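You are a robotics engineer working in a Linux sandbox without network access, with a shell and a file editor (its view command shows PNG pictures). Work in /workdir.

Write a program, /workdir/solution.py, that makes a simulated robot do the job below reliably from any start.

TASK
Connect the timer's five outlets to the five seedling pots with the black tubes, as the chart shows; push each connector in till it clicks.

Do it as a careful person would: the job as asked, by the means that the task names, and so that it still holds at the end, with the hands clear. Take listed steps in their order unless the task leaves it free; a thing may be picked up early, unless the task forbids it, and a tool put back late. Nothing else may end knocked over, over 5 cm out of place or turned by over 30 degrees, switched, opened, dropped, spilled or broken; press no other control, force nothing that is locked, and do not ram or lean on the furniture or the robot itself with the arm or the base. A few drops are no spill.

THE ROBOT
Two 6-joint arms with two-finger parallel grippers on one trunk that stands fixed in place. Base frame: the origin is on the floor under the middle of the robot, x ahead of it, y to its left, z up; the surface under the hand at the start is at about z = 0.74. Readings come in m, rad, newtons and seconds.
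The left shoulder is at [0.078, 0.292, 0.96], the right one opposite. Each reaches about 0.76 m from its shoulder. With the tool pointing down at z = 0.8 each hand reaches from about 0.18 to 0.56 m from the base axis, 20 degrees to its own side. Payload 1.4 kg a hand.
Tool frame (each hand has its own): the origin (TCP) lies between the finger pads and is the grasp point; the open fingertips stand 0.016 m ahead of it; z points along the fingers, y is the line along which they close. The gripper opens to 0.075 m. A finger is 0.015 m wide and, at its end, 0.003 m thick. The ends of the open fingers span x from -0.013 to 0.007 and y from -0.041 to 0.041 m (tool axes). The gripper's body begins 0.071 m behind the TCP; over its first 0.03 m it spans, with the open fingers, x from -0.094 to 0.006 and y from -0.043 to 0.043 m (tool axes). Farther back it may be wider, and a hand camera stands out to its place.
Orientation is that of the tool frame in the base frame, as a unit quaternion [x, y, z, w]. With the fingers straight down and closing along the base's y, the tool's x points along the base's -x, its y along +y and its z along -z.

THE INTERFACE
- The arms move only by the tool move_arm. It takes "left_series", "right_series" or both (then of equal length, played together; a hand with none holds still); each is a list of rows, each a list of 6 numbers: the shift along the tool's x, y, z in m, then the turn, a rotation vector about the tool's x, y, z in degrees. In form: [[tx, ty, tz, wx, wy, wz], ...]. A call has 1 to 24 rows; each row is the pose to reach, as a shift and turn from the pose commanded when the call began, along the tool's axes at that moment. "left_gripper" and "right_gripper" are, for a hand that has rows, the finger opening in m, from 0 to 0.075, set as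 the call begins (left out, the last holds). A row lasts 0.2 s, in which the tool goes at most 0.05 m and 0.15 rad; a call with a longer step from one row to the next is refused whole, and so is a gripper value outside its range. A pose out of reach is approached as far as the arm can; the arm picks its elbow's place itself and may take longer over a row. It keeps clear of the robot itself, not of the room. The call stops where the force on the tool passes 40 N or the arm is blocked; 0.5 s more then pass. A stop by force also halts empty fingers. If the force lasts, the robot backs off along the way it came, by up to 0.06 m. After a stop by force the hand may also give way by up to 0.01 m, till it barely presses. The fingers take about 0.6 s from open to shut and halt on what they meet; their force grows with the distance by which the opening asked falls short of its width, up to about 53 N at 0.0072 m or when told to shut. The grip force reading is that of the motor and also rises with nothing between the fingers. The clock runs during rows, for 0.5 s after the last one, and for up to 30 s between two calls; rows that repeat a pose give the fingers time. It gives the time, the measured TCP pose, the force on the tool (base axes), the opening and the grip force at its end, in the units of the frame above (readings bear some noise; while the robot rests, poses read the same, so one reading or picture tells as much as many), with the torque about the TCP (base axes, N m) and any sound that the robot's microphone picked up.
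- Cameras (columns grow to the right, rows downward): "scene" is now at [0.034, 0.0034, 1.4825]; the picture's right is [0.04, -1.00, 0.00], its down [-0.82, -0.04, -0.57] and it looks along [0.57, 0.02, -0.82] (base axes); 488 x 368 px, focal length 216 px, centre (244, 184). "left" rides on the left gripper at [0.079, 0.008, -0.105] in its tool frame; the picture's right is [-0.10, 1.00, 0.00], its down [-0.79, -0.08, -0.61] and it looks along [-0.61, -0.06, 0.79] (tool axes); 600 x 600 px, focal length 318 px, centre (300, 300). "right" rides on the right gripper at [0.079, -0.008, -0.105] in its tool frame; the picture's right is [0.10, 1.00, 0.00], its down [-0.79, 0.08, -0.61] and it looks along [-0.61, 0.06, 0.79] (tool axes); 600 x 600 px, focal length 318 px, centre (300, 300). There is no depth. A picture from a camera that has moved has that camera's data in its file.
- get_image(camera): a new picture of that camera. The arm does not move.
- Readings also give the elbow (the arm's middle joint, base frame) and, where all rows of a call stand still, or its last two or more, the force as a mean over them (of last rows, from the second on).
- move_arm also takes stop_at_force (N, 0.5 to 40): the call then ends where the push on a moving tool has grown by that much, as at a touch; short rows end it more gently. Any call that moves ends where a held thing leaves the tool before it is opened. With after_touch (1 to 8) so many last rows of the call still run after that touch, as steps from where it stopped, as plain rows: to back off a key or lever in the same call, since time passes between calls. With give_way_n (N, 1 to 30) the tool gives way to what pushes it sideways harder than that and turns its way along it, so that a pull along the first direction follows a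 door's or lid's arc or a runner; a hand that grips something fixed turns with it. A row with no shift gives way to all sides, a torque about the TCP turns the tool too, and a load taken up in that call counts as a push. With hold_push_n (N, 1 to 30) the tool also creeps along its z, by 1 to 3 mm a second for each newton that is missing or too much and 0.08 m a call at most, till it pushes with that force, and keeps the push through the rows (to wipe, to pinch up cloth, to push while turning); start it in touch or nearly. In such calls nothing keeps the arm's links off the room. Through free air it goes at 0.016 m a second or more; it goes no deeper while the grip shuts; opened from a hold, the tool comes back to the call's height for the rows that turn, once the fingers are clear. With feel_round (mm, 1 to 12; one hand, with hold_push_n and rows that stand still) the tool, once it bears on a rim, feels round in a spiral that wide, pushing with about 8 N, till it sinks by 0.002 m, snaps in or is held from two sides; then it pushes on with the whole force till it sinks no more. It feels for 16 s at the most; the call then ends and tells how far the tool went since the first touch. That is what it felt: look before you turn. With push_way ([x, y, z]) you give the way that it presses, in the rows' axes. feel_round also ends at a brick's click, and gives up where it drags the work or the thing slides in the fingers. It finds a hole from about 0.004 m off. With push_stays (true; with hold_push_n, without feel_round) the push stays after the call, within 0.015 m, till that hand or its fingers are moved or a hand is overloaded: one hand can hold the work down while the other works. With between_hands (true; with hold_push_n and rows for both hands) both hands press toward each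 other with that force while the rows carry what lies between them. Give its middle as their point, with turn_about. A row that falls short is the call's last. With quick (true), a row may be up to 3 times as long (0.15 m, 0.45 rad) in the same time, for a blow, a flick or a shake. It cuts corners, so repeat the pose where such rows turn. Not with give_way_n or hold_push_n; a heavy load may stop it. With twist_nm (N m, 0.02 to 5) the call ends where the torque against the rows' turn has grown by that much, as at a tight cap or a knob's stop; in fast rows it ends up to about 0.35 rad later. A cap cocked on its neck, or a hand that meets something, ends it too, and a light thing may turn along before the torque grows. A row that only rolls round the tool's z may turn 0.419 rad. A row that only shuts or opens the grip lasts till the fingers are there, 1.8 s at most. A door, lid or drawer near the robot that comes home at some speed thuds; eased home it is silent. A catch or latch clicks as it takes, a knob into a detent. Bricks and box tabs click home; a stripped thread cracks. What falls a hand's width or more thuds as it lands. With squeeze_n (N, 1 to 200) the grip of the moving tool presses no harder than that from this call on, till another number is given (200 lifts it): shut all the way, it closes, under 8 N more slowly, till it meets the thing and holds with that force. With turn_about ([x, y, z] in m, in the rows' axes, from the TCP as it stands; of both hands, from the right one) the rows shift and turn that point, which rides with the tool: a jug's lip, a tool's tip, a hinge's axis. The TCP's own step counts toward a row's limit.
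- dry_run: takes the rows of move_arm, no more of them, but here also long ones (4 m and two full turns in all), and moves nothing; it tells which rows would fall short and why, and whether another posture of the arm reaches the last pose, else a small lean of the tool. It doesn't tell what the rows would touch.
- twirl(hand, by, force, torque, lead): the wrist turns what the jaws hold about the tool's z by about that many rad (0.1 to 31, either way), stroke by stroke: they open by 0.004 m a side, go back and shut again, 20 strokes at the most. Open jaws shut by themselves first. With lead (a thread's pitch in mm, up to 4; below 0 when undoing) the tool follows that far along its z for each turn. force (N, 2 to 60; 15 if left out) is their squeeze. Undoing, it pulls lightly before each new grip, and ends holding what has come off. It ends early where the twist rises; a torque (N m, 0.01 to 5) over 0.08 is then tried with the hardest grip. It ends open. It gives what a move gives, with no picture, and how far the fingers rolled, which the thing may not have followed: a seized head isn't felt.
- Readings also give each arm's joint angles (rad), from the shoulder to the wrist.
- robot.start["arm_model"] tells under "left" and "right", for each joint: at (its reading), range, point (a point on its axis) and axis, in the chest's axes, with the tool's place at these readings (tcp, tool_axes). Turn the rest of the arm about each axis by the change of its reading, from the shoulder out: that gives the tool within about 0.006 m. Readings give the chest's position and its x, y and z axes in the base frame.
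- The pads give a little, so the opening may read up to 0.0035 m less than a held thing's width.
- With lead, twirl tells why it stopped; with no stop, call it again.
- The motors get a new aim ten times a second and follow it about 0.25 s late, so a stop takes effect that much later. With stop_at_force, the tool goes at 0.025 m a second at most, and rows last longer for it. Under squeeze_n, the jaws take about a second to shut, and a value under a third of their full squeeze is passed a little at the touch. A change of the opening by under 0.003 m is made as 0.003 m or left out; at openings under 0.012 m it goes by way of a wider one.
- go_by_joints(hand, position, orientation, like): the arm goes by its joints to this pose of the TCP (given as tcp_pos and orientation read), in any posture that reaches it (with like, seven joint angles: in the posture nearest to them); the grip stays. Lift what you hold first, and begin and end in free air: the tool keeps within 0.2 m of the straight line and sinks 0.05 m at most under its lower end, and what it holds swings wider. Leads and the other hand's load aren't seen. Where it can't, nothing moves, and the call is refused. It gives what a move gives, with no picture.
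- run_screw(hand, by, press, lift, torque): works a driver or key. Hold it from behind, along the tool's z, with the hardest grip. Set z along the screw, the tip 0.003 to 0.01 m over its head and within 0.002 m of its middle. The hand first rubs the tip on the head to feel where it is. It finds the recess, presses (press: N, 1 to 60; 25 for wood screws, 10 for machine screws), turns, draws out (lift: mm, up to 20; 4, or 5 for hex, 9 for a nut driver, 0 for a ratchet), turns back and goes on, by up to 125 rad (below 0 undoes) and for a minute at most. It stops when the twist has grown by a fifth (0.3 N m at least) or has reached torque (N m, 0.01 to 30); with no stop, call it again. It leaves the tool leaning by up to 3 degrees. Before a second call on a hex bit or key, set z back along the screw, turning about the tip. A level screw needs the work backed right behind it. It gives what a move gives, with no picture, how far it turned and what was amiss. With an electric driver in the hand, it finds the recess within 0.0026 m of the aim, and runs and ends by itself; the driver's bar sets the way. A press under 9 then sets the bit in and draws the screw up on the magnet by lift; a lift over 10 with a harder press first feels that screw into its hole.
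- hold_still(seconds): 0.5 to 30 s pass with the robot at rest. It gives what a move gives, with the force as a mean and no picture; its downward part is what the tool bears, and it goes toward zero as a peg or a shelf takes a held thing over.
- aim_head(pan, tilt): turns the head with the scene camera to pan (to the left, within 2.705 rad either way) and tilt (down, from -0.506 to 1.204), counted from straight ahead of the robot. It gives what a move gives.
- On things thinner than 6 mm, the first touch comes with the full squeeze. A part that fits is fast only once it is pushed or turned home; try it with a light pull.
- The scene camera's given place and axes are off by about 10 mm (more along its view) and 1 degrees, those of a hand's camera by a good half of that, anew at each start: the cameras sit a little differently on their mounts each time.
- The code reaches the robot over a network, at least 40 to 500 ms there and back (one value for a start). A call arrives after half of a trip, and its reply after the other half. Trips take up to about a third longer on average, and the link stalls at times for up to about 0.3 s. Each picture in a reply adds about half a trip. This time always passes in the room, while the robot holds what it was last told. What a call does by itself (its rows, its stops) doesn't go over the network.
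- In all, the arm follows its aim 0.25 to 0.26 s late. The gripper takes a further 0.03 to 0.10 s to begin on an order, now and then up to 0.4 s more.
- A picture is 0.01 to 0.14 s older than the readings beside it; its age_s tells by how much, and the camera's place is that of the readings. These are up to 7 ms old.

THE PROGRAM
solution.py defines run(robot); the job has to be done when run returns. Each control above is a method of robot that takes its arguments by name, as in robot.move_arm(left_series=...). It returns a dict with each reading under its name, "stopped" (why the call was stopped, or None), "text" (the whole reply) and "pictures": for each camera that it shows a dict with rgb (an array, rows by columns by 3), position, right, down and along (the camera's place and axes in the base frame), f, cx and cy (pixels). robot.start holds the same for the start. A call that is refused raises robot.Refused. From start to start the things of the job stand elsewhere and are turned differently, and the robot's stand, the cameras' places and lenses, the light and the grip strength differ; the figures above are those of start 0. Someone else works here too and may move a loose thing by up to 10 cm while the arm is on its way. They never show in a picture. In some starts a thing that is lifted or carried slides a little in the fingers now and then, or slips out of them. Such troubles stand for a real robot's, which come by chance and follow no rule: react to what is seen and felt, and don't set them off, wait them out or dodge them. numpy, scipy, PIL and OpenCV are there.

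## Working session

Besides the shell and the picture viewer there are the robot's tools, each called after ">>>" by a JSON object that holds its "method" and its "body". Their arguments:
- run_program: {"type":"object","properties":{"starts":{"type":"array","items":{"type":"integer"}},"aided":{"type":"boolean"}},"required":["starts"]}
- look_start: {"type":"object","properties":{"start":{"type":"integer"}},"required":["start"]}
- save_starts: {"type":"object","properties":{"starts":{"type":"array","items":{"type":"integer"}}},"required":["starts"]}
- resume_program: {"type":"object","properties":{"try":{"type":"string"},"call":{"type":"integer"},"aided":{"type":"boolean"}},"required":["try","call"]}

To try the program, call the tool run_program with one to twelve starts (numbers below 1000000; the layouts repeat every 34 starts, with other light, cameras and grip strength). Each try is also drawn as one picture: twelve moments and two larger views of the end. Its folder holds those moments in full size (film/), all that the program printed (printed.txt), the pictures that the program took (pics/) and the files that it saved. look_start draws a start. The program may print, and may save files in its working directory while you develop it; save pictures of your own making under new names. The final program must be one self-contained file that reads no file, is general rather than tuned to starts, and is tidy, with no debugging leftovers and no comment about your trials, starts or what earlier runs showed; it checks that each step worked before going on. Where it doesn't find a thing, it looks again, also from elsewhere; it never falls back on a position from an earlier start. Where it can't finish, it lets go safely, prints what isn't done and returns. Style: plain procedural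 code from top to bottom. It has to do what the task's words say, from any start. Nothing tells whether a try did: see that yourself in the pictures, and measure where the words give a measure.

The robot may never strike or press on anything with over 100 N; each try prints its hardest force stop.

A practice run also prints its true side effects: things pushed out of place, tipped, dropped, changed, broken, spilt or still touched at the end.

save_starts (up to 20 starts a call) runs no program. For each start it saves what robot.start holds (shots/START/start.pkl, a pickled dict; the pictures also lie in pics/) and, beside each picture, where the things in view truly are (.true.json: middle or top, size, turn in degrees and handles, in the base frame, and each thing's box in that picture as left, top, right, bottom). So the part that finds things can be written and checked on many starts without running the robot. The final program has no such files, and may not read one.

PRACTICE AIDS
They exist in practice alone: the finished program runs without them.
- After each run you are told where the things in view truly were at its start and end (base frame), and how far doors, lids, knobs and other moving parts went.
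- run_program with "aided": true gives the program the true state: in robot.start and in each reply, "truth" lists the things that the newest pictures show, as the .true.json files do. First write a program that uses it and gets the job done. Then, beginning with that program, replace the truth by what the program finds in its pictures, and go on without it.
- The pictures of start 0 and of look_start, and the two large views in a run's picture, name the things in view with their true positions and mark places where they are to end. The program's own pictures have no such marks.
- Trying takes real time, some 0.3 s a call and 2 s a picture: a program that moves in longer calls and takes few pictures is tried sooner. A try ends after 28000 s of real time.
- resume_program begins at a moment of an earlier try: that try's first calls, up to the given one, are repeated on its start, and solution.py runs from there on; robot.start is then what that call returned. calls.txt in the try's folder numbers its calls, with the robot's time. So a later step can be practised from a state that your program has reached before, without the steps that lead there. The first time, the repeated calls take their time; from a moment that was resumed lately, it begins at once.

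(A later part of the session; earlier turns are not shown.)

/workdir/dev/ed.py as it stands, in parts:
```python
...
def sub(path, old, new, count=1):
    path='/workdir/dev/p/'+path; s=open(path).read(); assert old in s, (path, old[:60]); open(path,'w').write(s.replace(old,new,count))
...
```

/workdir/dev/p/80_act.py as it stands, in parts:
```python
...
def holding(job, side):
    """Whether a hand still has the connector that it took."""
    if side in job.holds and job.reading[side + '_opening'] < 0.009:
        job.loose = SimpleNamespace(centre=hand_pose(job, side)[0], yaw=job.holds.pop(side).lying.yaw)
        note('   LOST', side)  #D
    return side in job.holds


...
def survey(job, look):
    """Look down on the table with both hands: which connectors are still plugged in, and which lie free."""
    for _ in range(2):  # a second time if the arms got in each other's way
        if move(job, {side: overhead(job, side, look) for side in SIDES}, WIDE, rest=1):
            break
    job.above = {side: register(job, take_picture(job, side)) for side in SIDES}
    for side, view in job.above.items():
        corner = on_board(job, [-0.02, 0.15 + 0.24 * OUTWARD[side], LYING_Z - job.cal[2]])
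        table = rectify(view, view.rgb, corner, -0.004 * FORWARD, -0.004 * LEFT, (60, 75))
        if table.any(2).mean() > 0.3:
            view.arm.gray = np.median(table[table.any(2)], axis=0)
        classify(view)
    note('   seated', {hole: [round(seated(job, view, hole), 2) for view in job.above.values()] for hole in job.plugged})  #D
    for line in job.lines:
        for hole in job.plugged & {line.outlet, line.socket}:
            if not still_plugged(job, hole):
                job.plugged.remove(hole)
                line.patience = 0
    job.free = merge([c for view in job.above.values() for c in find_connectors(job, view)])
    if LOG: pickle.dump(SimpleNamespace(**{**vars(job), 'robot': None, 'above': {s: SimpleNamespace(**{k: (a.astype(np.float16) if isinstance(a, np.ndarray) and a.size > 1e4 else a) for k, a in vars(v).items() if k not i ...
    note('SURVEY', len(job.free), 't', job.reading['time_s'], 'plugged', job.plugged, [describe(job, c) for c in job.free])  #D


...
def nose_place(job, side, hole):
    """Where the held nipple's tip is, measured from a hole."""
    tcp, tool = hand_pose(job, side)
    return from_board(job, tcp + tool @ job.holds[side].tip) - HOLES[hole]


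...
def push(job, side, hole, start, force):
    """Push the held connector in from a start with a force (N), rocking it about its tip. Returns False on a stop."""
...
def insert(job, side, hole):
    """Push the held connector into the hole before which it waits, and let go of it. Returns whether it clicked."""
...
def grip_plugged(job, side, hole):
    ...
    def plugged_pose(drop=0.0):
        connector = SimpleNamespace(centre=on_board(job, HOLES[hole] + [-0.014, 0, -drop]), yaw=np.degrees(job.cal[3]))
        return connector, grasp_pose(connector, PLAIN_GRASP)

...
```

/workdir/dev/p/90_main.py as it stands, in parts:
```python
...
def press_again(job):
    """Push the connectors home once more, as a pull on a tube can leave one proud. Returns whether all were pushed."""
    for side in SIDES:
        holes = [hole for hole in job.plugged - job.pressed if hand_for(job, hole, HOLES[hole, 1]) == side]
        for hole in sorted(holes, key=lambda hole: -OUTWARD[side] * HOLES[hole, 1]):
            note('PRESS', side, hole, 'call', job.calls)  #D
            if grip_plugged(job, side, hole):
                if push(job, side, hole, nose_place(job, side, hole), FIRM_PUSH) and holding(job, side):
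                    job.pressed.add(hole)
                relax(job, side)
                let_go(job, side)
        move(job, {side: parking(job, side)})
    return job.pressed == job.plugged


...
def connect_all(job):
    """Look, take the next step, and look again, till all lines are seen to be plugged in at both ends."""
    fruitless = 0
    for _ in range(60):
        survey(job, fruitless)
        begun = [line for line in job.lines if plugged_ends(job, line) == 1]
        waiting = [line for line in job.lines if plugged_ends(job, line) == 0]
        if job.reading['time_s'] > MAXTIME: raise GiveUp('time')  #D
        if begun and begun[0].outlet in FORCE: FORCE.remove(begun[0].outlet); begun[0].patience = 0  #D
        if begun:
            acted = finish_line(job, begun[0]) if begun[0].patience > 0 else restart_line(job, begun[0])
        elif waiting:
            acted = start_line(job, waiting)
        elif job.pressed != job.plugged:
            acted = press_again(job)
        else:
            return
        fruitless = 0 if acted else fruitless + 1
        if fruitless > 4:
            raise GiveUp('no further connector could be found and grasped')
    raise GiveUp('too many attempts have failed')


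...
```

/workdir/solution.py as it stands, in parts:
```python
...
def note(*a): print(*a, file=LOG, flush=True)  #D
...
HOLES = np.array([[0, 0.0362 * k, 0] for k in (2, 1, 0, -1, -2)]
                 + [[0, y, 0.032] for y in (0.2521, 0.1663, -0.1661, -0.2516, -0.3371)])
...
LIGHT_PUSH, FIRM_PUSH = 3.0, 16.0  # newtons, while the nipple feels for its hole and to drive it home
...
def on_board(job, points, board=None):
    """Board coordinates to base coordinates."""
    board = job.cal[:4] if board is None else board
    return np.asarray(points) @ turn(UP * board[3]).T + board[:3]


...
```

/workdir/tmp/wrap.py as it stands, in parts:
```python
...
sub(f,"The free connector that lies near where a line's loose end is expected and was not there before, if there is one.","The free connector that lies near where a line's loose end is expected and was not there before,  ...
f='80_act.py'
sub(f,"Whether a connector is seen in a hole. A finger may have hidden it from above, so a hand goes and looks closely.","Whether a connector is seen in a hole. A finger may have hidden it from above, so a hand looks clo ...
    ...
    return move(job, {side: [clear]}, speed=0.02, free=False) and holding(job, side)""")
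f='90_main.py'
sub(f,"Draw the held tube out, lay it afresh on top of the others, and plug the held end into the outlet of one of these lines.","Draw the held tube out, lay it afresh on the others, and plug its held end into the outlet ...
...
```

```bash
cd /workdir && for d in runs/043_*; do echo $d $(grep -c "^PRESS" $d/log.txt); sed -n '/^PRESS/,$p' $d/log.txt | grep -E "^   push" | sed -E 's/ +/ /g' | awk '{printf "%s | ", $0}' | sed -E 's/push 16.0//g; s/True//g' | cut -c1-420; echo; done
```

```text
runs/043_start136 10
  [ 1.4 -0.8 0.3] snap 0.0126  |   [1.4 0.4 0.4] snap 0.0124  |   [1.6 1.3 1.2] snap 0.0126  |   [3.1 1.5 1.5] snap 0.0126  |   [ 1.4 -0.2 0.9] snap 0.0126  |   [ 1.8 -1.4 1.1] snap 0.0126  |   [ 1.3 -0.9 1.3] snap 0.0126  |   [ 3.8 -1.5 1.5] snap 0.0124  |   [ 3.2 -1. 1.3] snap 0.0126  |   [ 4.1 -1.3 1.1] snap 0.0126  | 

runs/043_start138 10
  [ 1.3 0.5 -0.4] snap 0.0109  |   [1.9 1.1 0.7] snap 0.0124  |   [3.4 0.9 0.1] snap 0.0111  |   [3. 0.7 0.8] snap 0.0124  |   [ 1.5 -0.9 0.5] snap 0.0109  |   [ 1.6 0.2 -0.1] snap 0.0124  |   [ 2.1 -1. 0.3] snap 0.0122  |   [ 3.2 -0.8 0.4] snap 0.0124  |   [ 2.8 -0.5 0.9] snap 0.0109  |   [ 3. -0.7 1.1] snap 0.0109  | 

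runs/043_start140 10
  [1.2 0.8 0.5] snap 0.0123  |   [1. 0.2 0.3] snap 0.012  |   [ 2.9 -0.3 0.5] snap 0.0123  |   [ 2.6 -0.4 0.8] snap 0.0123  |   [ 1.5 -0.3 0.6] snap 0.0123  |   [ 1.5 -0.3 0.7] snap 0.0123  |   [ 1.8 -1.1 0.4] snap 0.0123  |   [ 3. -0.5 0.9] snap 0.0123  |   [ 3.5 -0.9 1. ] snap 0.0123  |   [ 3.2 -0.6 0.7] snap 0.0123  | 

runs/043_start150 10
  [1.4 0.2 0.6] snap 0.0126  |   [1.4 0.6 0.2] snap 0.0126  |   [3.7 0.1 1. ] snap 0.0124  |   [2.7 0.2 0.6] snap 0.0124  |   [ 1.7 -1. 0.4] snap 0.0109  |   [ 1.7 -1.1 1. ] snap 0.0126  |   [ 1.6 -0.7 0.9] snap 0.0126  |   [ 2.7 -0.6 1.4] snap 0.0109  |   [ 3.4 -1.2 0.8] snap 0.0124  |   [ 3.5 -0.8 0.9] snap 0.0126  | 

runs/043_start153 10
  [ 1.7 -0.1 0.7] snap 0.0125  |   [2.1 1.2 0.7] snap 0.0125  |   [3.8 0.9 0.8] snap 0.0125  |   [3.5 0.6 1. ] snap 0.0125  |   [ 1. -2.2 0.7] snap 0.0125  |   [ 1.4 -0.7 0.5] snap 0.0125  |   [ 1.7 -0.7 0.9] snap 0.0125  |   [ 2.9 -1.1 0.6] snap 0.0125  |   [ 2.6 -1.4 0.6] snap 0.0125  |   [ 3. -0.9 -0. ] snap 0.0125  | 

runs/043_start156 10
  [1.6 1.1 0.3] snap 0.0125  |   [1.8 0.8 0.6] snap 0.0125  |   [3.3 0.8 0.7] snap 0.0108  |   [2.9 1. 0.7] snap 0.0125  |   [ 1.6 -0.7 0.2] snap 0.0125  |   [ 1.5 -0.5 0.2] snap 0.0125  |   [1.3 0.1 0.5] snap 0.0108  |   [ 3.3 -0.1 0.3] snap 0.0125  |   [ 3. -0.8 0.7] snap 0.0125  |   [3.4 0.3 0.2] snap 0.0125  | 

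runs/043_start158 10
  [ 0.9 -0.7 0.4] snap 0.0124  |   [1.7 1. 1. ] snap 0.0124  |   [3.1 1.1 0.8] snap 0.0124  |   [3.5 1.4 1.1] snap 0.0109  |   [1.9 1.2 0.6] snap 0.0124  |   [1.5 0.1 0.3] snap 0.0124  |   [1.4 0. 0.5] snap 0.0124  |   [ 3.3 -1.8 0.9] snap 0.0124  |   [ 3.7 -0.4 1.5] snap 0.0124  |   [ 3.3 -1. 1.3] snap 0.0124  | 

runs/043_start159 10
  [1.7 1.1 1.1] snap 0.0125  |   [2.2 1.6 0.9] snap 0.0122  |   [2.6 2.2 0.5] snap 0.0125  |   [3. 1.3 1.1] snap 0.0125  |   [1. 1.5 0.6] snap 0.0125  |   [ 1.2 -0.3 0.5] snap 0.0125  |   [ 1.6 -0.7 0.8] snap 0.0125  |   [ 3. -0.6 1.4] snap 0.0125  |   [ 2.9 -0.6 0.8] snap 0.0109  |   [ 3.1 -0.7 0.9] snap 0.0125  | 

runs/043_start161 10
  [ 1.4 -0.9 0.7] snap 0.0124  |   [1.7 0.5 0.7] snap 0.0124  |   [3.3 0.9 0.8] snap 0.0124  |   [2.9 0.6 1.1] snap 0.0124  |   [ 1.5 -0.5 0.5] snap 0.0124  |   [ 1.5 -1.3 0.8] snap 0.0124  |   [ 1.3 -1.7 0.5] snap 0.0124  |   [ 3.3 -1.8 1. ] snap 0.0124  |   [ 4. -1.6 1.4] snap 0.0124  |   [ 3.4 -1.7 0.7] snap 0.0124  | 

runs/043_start162 10
  [ 1.5 -0.4 1. ] snap 0.0126  |   [ 1.7 0.1 -0. ] snap 0.0121  |   [3.2 0.7 0.4] snap 0.0109  |   [2.8 0.9 1.2] snap 0.0126  |   [ 1.5 -0.2 -0. ] snap 0.0126  |   [ 1.9 -0.9 0.5] snap 0.0126  |   [1.4 0. 0.6] snap 0.0109  |   [ 3.5 -0.1 1.3] snap 0.0126  |   [ 3.5 -0.8 0.9] snap 0.0126  |   [ 3.3 -0.5 0.8] snap 0.0122  | 

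runs/043_start163 10
  [ 1.3 -1.1 1.1] snap 0.0125  |   [ 1.2 -0.6 1.3] snap 0.0125  |   [ 2.8 -1.2 0.8] snap 0.0125  |   [2.8 0.7 1.1] snap 0.0125  |   [3. 0.3 1.4] snap 0.0109  |   [3. 0.8 1.1] snap 0.0125  |   [ 1.7 -0.2 0.7] snap 0.0125  |   [ 1.3 -0.2 0.5] snap 0.0125  |   [ 1.4 -0.7 0.2] snap 0.0125  |   [ 3.1 -0.5 1.6] snap 0.0118  | 

runs/043_start165 10
  [ 1.1 -1.6 1.4] snap 0.0122  |   [ 1.3 -0.2 0.8] snap 0.0122  |   [3.9 0.8 1.1] snap 0.0119  |   [2.8 1. 0.8] snap 0.0122  |   [3. 0.6 1.7] snap 0.0126  |   [3.4 0.9 1.5] snap 0.0126  |   [ 1.2 -0.5 0.4] snap 0.0126  |   [ 1.2 -0.2 0.5] snap 0.0122  |   [ 1.5 -0.5 1. ] snap 0.0126  |   [ 3.4 -0.5 1.2] snap 0.0122  | 
```

```bash
cd /workdir && cat runs/043_*/log.txt | awk '/^PRESS/{p=1;s=$2;next} p&&/^   grip/{print s, $0; p=0}' | sed -E 's/.*(left|right) +grip ([0-9.]+) at \[ *([-0-9.]+) +([-0-9.]+) +([-0-9.]+) *\]/\1 \2 \3 \4 \5/' > tmp/g.txt; python3 -c "
import numpy as np
a=[l.split() for l in open('tmp/g.txt')]
v=np.array([[float(x) for x in l[2:]] for l in a]); print(len(v), v.mean(0), v.std(0), v.min(0), v.max(0)); print(np.sort(v[:,0])[-12:])
"; python3 dev/sm.py 043_start138 | cut -c1-230
```

```text
120 [ 1.08       -0.03666667  0.385     ] [1.13421044 0.62914404 1.19231218] [-1.3 -1.7 -3.9] [6.5 1.3 3.2]
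[2.5 2.5 2.5 2.6 2.8 2.8 2.9 3.1 3.3 3.5 4.2 6.5]
== 043_start138
LINES [(3, 6, 'left'), (1, 5, 'left'), (0, 7, 'right'), (2, 8, 'right'), (4, 9, 'right')] [ 0.4641 -0.0645 0.7751 -0.0111]
t38 f10 p0 #28 L(-22 284 y89 c0.14)[0 12 -28] h g10.9 lay(-105 308 y98)
t63 f10 p0 #44 L(-175 263 y89 c0.09)[-15 36 0] h g12.1 land3 (-110 344) 383.8 IN3 s.....P!
t124 f9 p1 #76 L(-82 347 y62 c0.13) h g11.2 UNFIT(-1.5 0.4 5.0 0.58) lay(-147 343 y92)
t149 f9 p1 #93 L(-152 341 y76 c0.10) h g12.6 T504 IN6 s.....P!
t199 f8 p2 #123 L(-103 473 y71 c0.14) h g12.6 land1 (-155 416) 456.2 IN1 s...P!
t251 f7 p3 #152 L(-153 415 y76 c0.11) h g12.2 T503 IN5 s....P!
t298 f6 p4 #181 R(-25 -195 y-83 c0.04)[0 36 28] h g10.9 lay(-116 -309 y-98)
t324 f6 p4 #197 R(-233 -326 y-92 c0.03)[0 36 -10] h g12.2 land0 (-155 -308) -347.6 IN0 s...P!
t380 f5 p5 #227 R(-147 -306 y-72 c0.07) h g12.4 UNFIT(-1.9 1.8 -4.6 0.69) lay(-182 -324 y-98)
t404 f5 p5 #244 R(-181 -326 y-93 c0.04) h g12.4 <253:left the tool> LOST
t424 f5 p5 #257 R(-197 -327 y-95 c0.03) h g12.4 <268:left the tool> T444 LOST
t448 f5 p5 #273 R(-128 -356 y-85 c0.09) h g12.4 <284:left the tool> T438 LOST
t470 f5 p5 #289 R(-138 -356 y-88 c0.06)[-15 36 0] h g12.4 T501 IN7 s...P!
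t517 f4 p6 #317 R(-118 -309 y-96 c0.08) h g12.4 land2 (-155 -380) -380.0 IN2 s............ s....P!
t613 f3 p7 #367 R(-123 -381 y-65 c0.03) h g12.4 T496 IN8 s...P!
t657 f2 p8 #395 R(-94 -263 y-87 c0.10) h g12.6 land4 (-125 -372) -372.4 IN4 s...P!
t711 f1 p9 #424 R(-101 -251 y-5 c0.54) h <432:force> g12.4 <436:pop> T493 IN9 UNFIT(1.3 1.6 -10.0 0.46) lay(-61 -385 y-78) CLOSE 8 0.25 CLOSE 2 0.0
t754 f3 p7 #451 R(-54 -391 y-33 c0.03) h g12.4 T498 IN9 s...P!
t800 f1 p8! #479 L(-112 -88 y63 c0.52)[-30 36 -10] h g12.4 land2 (-125 380) 420.0 False HOIST <492:pop> <493:blocked> lay(-153 -79 y-94) CLOSE 4 0.0
t847 f4 p7! | UNPLUG right 9 call 504 g12.6 <513:pop> pull10 land4 (-110 -372) -372.4 IN4 s...P!
t899 f3 p7 #533 R(-201 -313 y-134 c0.13)[30 36 0] h g11.1 UNFIT(-1.7 -2.0 8.0 0.56) lay(-194 -386 y-102)
t925 f3 p7 #550 R(-195 -386 y-81 c0.05) h g12.4 T526 lay(-104 -505 y-92)
t956 f3 p7 #569 R(-186 -418 y-154 c0.91)[30 36 0] h g11.2 T492 IN9 s...P!
t1005 f2 p8 #597 R(19 -440 y-83 c0.86)[160 36 0] h g11.1 lay(-64 -479 y-98)
t1028 f2 p8 #613 R(-40 -470 y-114 c0.39)[30 36 0] h g12.4 UNFIT(-0.8 0.2 9.2 0.54) lay(-118 -487 y-98)
t1052 f2 p8 #630 R(-21 -476 y-95 c0.10)[15 36 0] h g12.4 land2 (-155 -380) -380.0 IN2 UNFIT(-0.4 -2.2 -2.6 0.53) lay(-120 199 y86)
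t1099 f2 p8 #655 L(-121 191 y65 c0.24) h g11.1 land2 (-125 380) 420.0 False lay(-120 -200 y-90)
t1146 f2 p8 #678 R(-115 -208 y-66 c0.12) h g12.4 land2 (-155 -380) -380.0 IN2 s...P!
t1200 f1 p9 #708 R(-190 -274 y-82 c0.65) h g12.2 UNFIT(-0.7 -1.2 -7.0 0.63) lay(-193 -375 y-100)
t1224 f1 p9 #725 R(-181 -380 y-61 c0.02) h g12.4 T498 IN8 s...P!
t1269 f0 p10 | PRESS left 5 call 753 g10.9P! | PRESS left 6 call 765 g12.6P! | PRESS left 0 call 777 g11.1P! | PRESS left 1 call 789 g12.6P! | PRESS right 9 call 802 g10.9P! | PRESS right 8 call 814 g12.4P! | PRESS right 7 call 82
t1427 f0 p10
```

View /workdir/runs/043_start138/film.png

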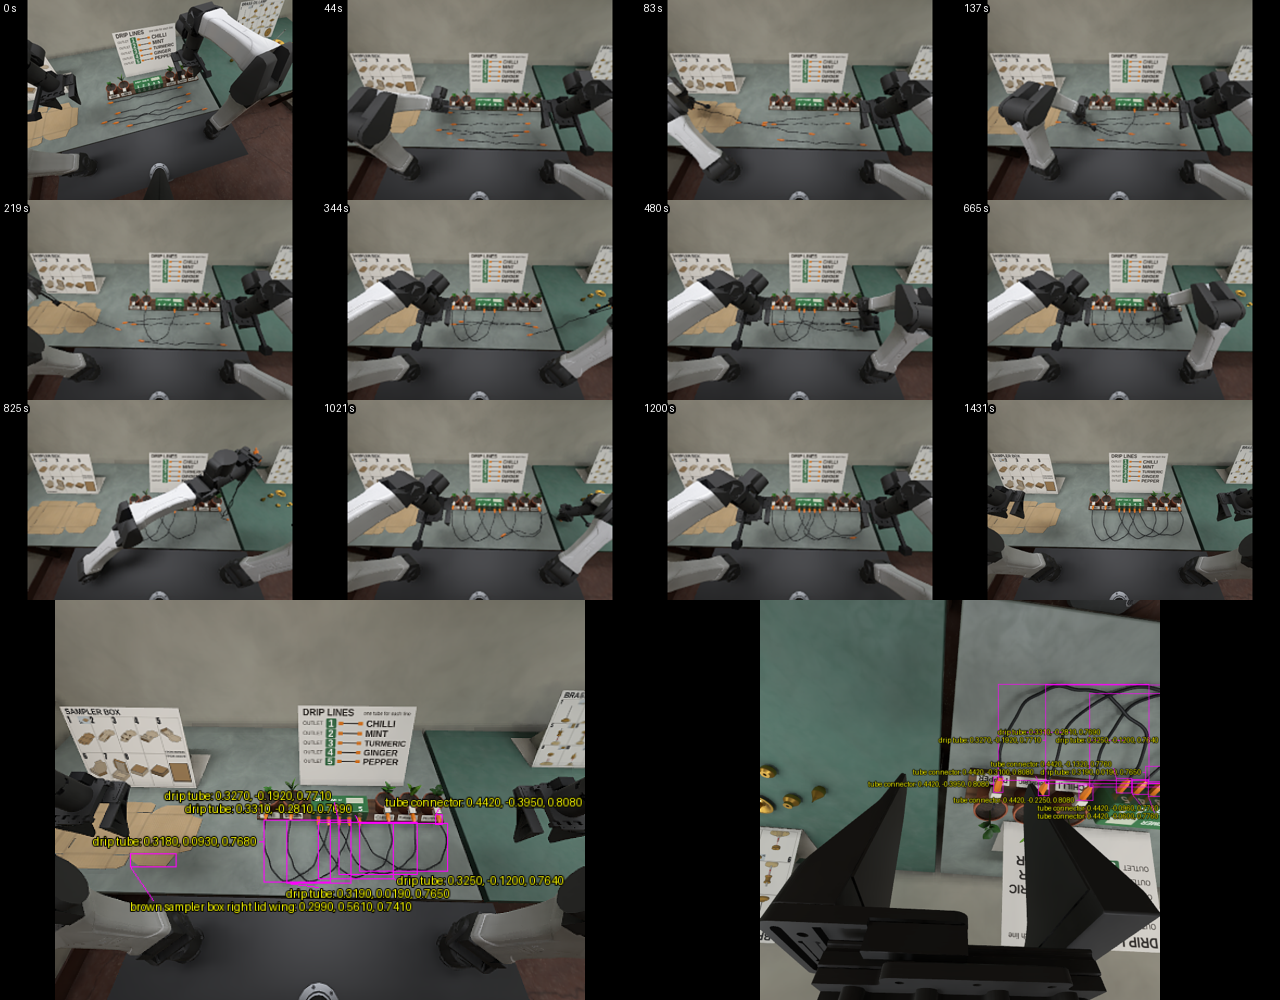

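```bash
cd /workdir && for d in runs/043_*; do sed -n '/^PRESS/,$p' $d/log.txt | awk -v d=$d '/^PRESS/{if(big)print d, buf; buf=$0; big=0; next} /holes|absorbed|arrived|grip|push/{buf=buf"\n"$0} /^   grip/{s=$0; sub(/.*\[ */,"",s); split(s,a," "); if(a[1]>3.0) big=1} END{if(big)print d, buf}'; done | cut -c1-160
```

```text
runs/043_start136 PRESS left 0 call 349
   holes left call 351 [] of 13 dots
   arrived True [ 4.  -1.6  0.8]
   grip 0.0126 at [3.5 0.1 0.5]
   push 16.0 [1.6 1.3 1.2] snap 0.0126 True
runs/043_start138 PRESS right 7 call 826
   holes right call 828 [] of 8 dots
   arrived True [6.8 1.8 3.6]
   grip 0.0124 at [6.5 0.4 3.2]
   push 16.0 [ 2.1 -1.   0.3] snap 0.0122 True
runs/043_start156 PRESS right 3 call 452
   holes right call 454 [] of 15 dots
   arrived True [3.5 2.9 3.1]
   grip 0.0125 at [3.1 0.7 2.7]
   push 16.0 [ 3.  -0.8  0.7] snap 0.0125 True
runs/043_start159 PRESS right 8 call 383
   holes right call 385 [] of 9 dots
   arrived True [ 4.3 -0.5  3. ]
   grip 0.0125 at [ 4.2 -0.2  3. ]
   push 16.0 [ 1.2 -0.3  0.5] snap 0.0125 True
runs/043_start162 PRESS right 9 call 387
   holes right call 389 [] of 7 dots
   arrived True [3.4 0.  2.2]
   grip 0.0126 at [ 3.3 -0.8  2.3]
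   push 16.0 [ 1.5 -0.2 -0. ] snap 0.0126 True
```

```bash
cd /workdir && ls runs/043_start138 | grep -v pkl; sed -n '250,256p;430,438p' runs/043_start138/calls.txt | cut -c1-220; cat runs/043_start138/printed.txt; du -sh runs; df -h /workdir | tail -1
```

```text
calls.txt
film
film.png
log.txt
pics
printed.txt
solution.py
250 414.1 s move_arm
251 415.3 s move_arm
252 416.6 s move_arm
253 418.0 s move_arm
254 419.6 s hold_still
255 424.0 s move_arm
256 424.0 s get_image
430 719.9 s move_arm
431 721.2 s move_arm
432 722.1 s move_arm
433 723.6 s hold_still
434 724.8 s move_arm
435 724.8 s get_image
436 730.2 s move_arm
437 731.6 s move_arm
438 736.0 s move_arm
All five outlets are connected as the chart shows.
plugged 10 time 1427.1
19G	runs
/dev/vda        252G   21G   61G  26% /
```

```bash
cd /workdir && python3 dev/sm.py 043_start153 | cut -c1-230; grep -n "out of reach" runs/043_start153/log.txt | cut -c1-400
```

```text
== 043_start153
LINES [(3, 6, 'left'), (1, 5, 'left'), (0, 7, 'right'), (2, 8, 'right'), (4, 9, 'right')] [ 0.5074 -0.0106 0.7752 0.0007]
t39 f10 p0 #28 L(-26 202 y88 c0.08)[-20 36 -14] h g11.0 lay(-121 216 y100)
t65 f10 p0 #44 L(-69 270 y76 c0.11) h g12.5 land3 (-110 344) 383.8 IN3 s...P!
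t123 f9 p1 #74 L(-105 343 y74 c0.24) h g0.0
t144 f9 p1 #87 L(-89 365 y63 c0.15) h g12.5 T501 IN6 s....P!
t195 f8 p2 #116 L(-68 336 y93 c0.11) h g12.5 land1 (-140 416) 456.2 IN1 s....P!
t257 f7 p3 #146 L(-178 351 y55 c0.04) h g12.5 T499 IN5 s...P!
t305 f6 p4 #174 R(-24 -354 y-91 c0.07)[0 36 28] h g10.7 lay(-129 -390 y-100)
t332 f6 p4 #190 R(-205 -193 y-94 c0.03)[30 36 0] h g12.5 land0 (-155 -308) -327.6 IN0 UNFIT(0.3 2.4 -9.2 0.72) lay(-106 150 y84)
t384 f6 p4 #215 R(-173 -306 y-60 c0.02) h g12.5 land0 (-155 -248) -247.6 IN0 UNFIT(0.2 1.2 -9.8 0.76) lay(-191 291 y94) <238:out of reach> <240:out of reach> ASTRAY CLOSE 3 1.0 ASTRAY CLOSE 1 1.0
t448 f3 p4! #250 L(-20 114 y74 c0.10)[0 36 -28] h g10.7 lay(-92 301 y96)
t474 f6 p4 #266 R(-96 -362 y-82 c0.05) h g12.5 land0 (-140 -308) -347.6 IN0 s.....P!
t540 f5 p5 #302 R(-150 -222 y-43 c0.08) h g12.5 T504 IN7 s...P!
t586 f4 p6 #330 R(-152 -188 y-54 c0.07) h g12.5 land2 (-125 -380) -380.0 IN2 s....P!
t645 f3 p7 #361 R(-113 -349 y-52 c0.01) h g12.5 T500 IN8 s...P!
t694 f2 p8 #391 R(-114 -211 y-87 c0.07)[15 36 0] h g12.5 land4 (-125 -372) -372.4 IN4 s.. s..P!
t760 f1 p9 #428 R(-117 -348 y-26 c0.02) h g12.5 T500 IN9 s..........P!
t827 f0 p10 | PRESS left 5 call 465 g12.5P! | PRESS left 6 call 477 g12.5P! | PRESS left 0 call 489 g12.5P! | PRESS left 1 call 501 g12.5P! | PRESS right 9 call 514 g12.5P! | PRESS right 8 call 526 g12.5P! | PRESS right 7 call 538
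t993 f0 p10
285:   call 238 t 433.0 ['left hand out of reach, approached as far as the arm can: row 8 (row 8: the arm would meet the other arm; short by 0.031 m and 0.0 rad)']
286:   call 240 t 435.6 ['left hand out of reach, approached as far as the arm can: row 2 (row 2: the arm would meet the other arm; short by 0.011 m and 0.017 rad)']
```

```bash
cd /workdir && python3 - <<'EOF'
import sys; sys.path.insert(0,'dev')
from ed import sub
f='80_act.py'
sub(f,"HOLES[hole] + [-0.014, 0, -drop]","HOLES[hole] + [-0.0152, 0, -drop]")
sub(f,"""        connector = SimpleNamespace(centre=on_board(job, HOLES[hole] + [-0.0152, 0, -drop]), yaw=np.degrees(job.cal[3]))""",
"""        connector = SimpleNamespace(centre=on_board(job, HOLES[hole] + [-0.015, 0, -drop]), yaw=np.degrees(job.cal[3]))""")
sub(f,"""        note('   LOST', side)  #D
""","""        print('A connector has slipped out of the %s hand.' % side)
        note('   LOST', side)  #D
""")
sub(f,"""                job.plugged.remove(hole)
                line.patience = 0
""","""                print('The tube of outlet %d has come out at one end.' % (line.outlet + 1))
                job.plugged.remove(hole)
                line.patience = 0
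""")
f='90_main.py'
sub(f,"""                if push(job, side, hole, nose_place(job, side, hole), FIRM_PUSH) and holding(job, side):
""","""                room = job.holds[side].ahead > -0.0035  # with a grip further forward the fingers meet the board first
                if room and push(job, side, hole, nose_place(job, side, hole), FIRM_PUSH) and holding(job, side):
""")
EOF
python3 dev/build.py final && python3 tmp/lint.py && diff tmp/final_v10.py solution.py; grep -n "#D\|note(\|LOG\|pickle\|truth\|MAXTIME\|FORCE" solution.py
```

```text
1433 lines
unused top set()
longest 120
933a934
>         print('A connector has slipped out of the %s hand.' % side)
970a972
>                 print('The tube of outlet %d has come out at one end.' % (line.outlet + 1))
1281c1283
<         connector = SimpleNamespace(centre=on_board(job, HOLES[hole] + [-0.014, 0, -drop]), yaw=np.degrees(job.cal[3]))
---
>         connector = SimpleNamespace(centre=on_board(job, HOLES[hole] + [-0.015, 0, -drop]), yaw=np.degrees(job.cal[3]))
1379c1381,1382
<                 if push(job, side, hole, nose_place(job, side, hole), FIRM_PUSH) and holding(job, side):
---
>                 room = job.holds[side].ahead > -0.0035  # with a grip further forward the fingers meet the board first
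>                 if room and push(job, side, hole, nose_place(job, side, hole), FIRM_PUSH) and holding(job, side):
```

```bash
cd /workdir && python3 - <<'EOF'
import sys; sys.path.insert(0,'dev')
from ed import sub
f='90_main.py'
sub(f,"""                room = job.holds[side].ahead > -0.0035  # with a grip further forward the fingers meet the board first
                if room and push(job, side, hole, nose_place(job, side, hole), FIRM_PUSH) and holding(job, side):
""","""                room = job.holds[side].ahead > -0.0035  # with a grip further forward the fingers meet the board first
                if push(job, side, hole, nose_place(job, side, hole), FIRM_PUSH) and holding(job, side) and room:
""")
sub(f,"no further connector could be found and grasped","no further connector could be found, grasped or pushed home")
EOF
python3 dev/build.py final && python3 tmp/lint.py && cp solution.py tmp/final_v11.py && md5sum solution.py && sed -n '1335,1433p' solution.py
```

```text
1433 lines
unused top set()
longest 120
00245b778ea44644590c15a0d4917c09  solution.py
            lay_line(job, grasp.side, lines, hoist if connector.lone else draw_out)
        else:
            lay_aside(job, grasp.side)
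    return connector is not None


def finish_line(job, line):
    """Plug the loose end of a line's tube into its socket. Returns whether there was a connector to try."""
    mate, taker = likeliest_mate(job, line), hand_for(job, line.socket, line.way)
    grasp = mate and (find_grasp(job, mate, [taker], FIRM_GRASPS) or find_grasp(job, mate, SIDES, ANY_GRASPS))
    line.patience -= 1 if grasp else 2
    if not grasp or not take(job, mate, grasp):
        return bool(grasp)
    side = grasp.side
    if side == taker and job.holds[side].tip is not None:
        if tethered(job, side, line.outlet, line.way):
            line.strangers = job.free
            if carry(job, side, line.socket) and insert(job, side, line.socket):
                return True
        elif holding(job, side):
            lay_aside(job, side)
            line.strangers, line.patience = line.strangers + [job.loose], line.patience - 2
            return True
    if holding(job, side):
        lay_down(job, side, taker, on_board(job, HOLES[line.outlet] - 0.13 * FORWARD), 0.38, 0.41)
    line.expected = job.loose
    return True


def restart_line(job, line):
    """The loose end of a line's tube is lost or can't be used: pull the other end out, and lay the tube afresh."""
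    hole = line.outlet if line.outlet in job.plugged else line.socket
    side = hand_for(job, hole, line.way)
    if unplug(job, side, hole):
        lay_line(job, side, [line])
    elif holding(job, side):
        lay_aside(job, side)
    return hole not in job.plugged or line.patience > 0


def press_again(job):
    """Push the connectors home once more, as a pull on a tube can leave one proud. Returns whether all were pushed."""
    for side in SIDES:
        holes = [hole for hole in job.plugged - job.pressed if hand_for(job, hole, HOLES[hole, 1]) == side]
        for hole in sorted(holes, key=lambda hole: -OUTWARD[side] * HOLES[hole, 1]):
            if grip_plugged(job, side, hole):
                room = job.holds[side].ahead > -0.0035  # with a grip further forward the fingers meet the board first
                if push(job, side, hole, nose_place(job, side, hole), FIRM_PUSH) and holding(job, side) and room:
                    job.pressed.add(hole)
                relax(job, side)
                let_go(job, side)
        move(job, {side: parking(job, side)})
    return job.pressed == job.plugged


def plugged_ends(job, line):
    return len(job.plugged & {line.outlet, line.socket})


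def connect_all(job):
    """Look, take the next step, and look again, till all lines are seen to be plugged in at both ends."""
    fruitless = 0
    for _ in range(60):
        survey(job, fruitless)
        begun = [line for line in job.lines if plugged_ends(job, line) == 1]
        waiting = [line for line in job.lines if plugged_ends(job, line) == 0]
        if begun:
            acted = finish_line(job, begun[0]) if begun[0].patience > 0 else restart_line(job, begun[0])
        elif waiting:
            acted = start_line(job, waiting)
        elif job.pressed != job.plugged:
            acted = press_again(job)
        else:
            return
        fruitless = 0 if acted else fruitless + 1
        if fruitless > 4:
            raise GiveUp('no further connector could be found, grasped or pushed home')
    raise GiveUp('too many attempts have failed')


def run(robot):
    job = new_job(robot)
    try:
        move(job, {side: parking(job, side) for side in SIDES}, WIDE)
        job.cal[:4] = find_board(job)
        views = []
        for side in SIDES:
            views += calibrate_hand(job, side)
            move(job, {side: parking(job, side)})
        job.lines = plan_lines(job, read_chart(job, views))
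        connect_all(job)
        print('All five outlets are connected as the chart shows.')
    except (GiveUp, robot.Refused) as reason:
        done = {line.outlet for line in job.lines if plugged_ends(job, line) == 2}
        missing = [outlet + 1 for outlet in range(5) if outlet not in done]
        print('Not finished: %s. Outlets not connected: %s' % (reason, missing or 'none'))
        for side in list(job.holds):
            lay_aside(job, side)
    move(job, {side: parking(job, side) for side in SIDES}, WIDE)
```

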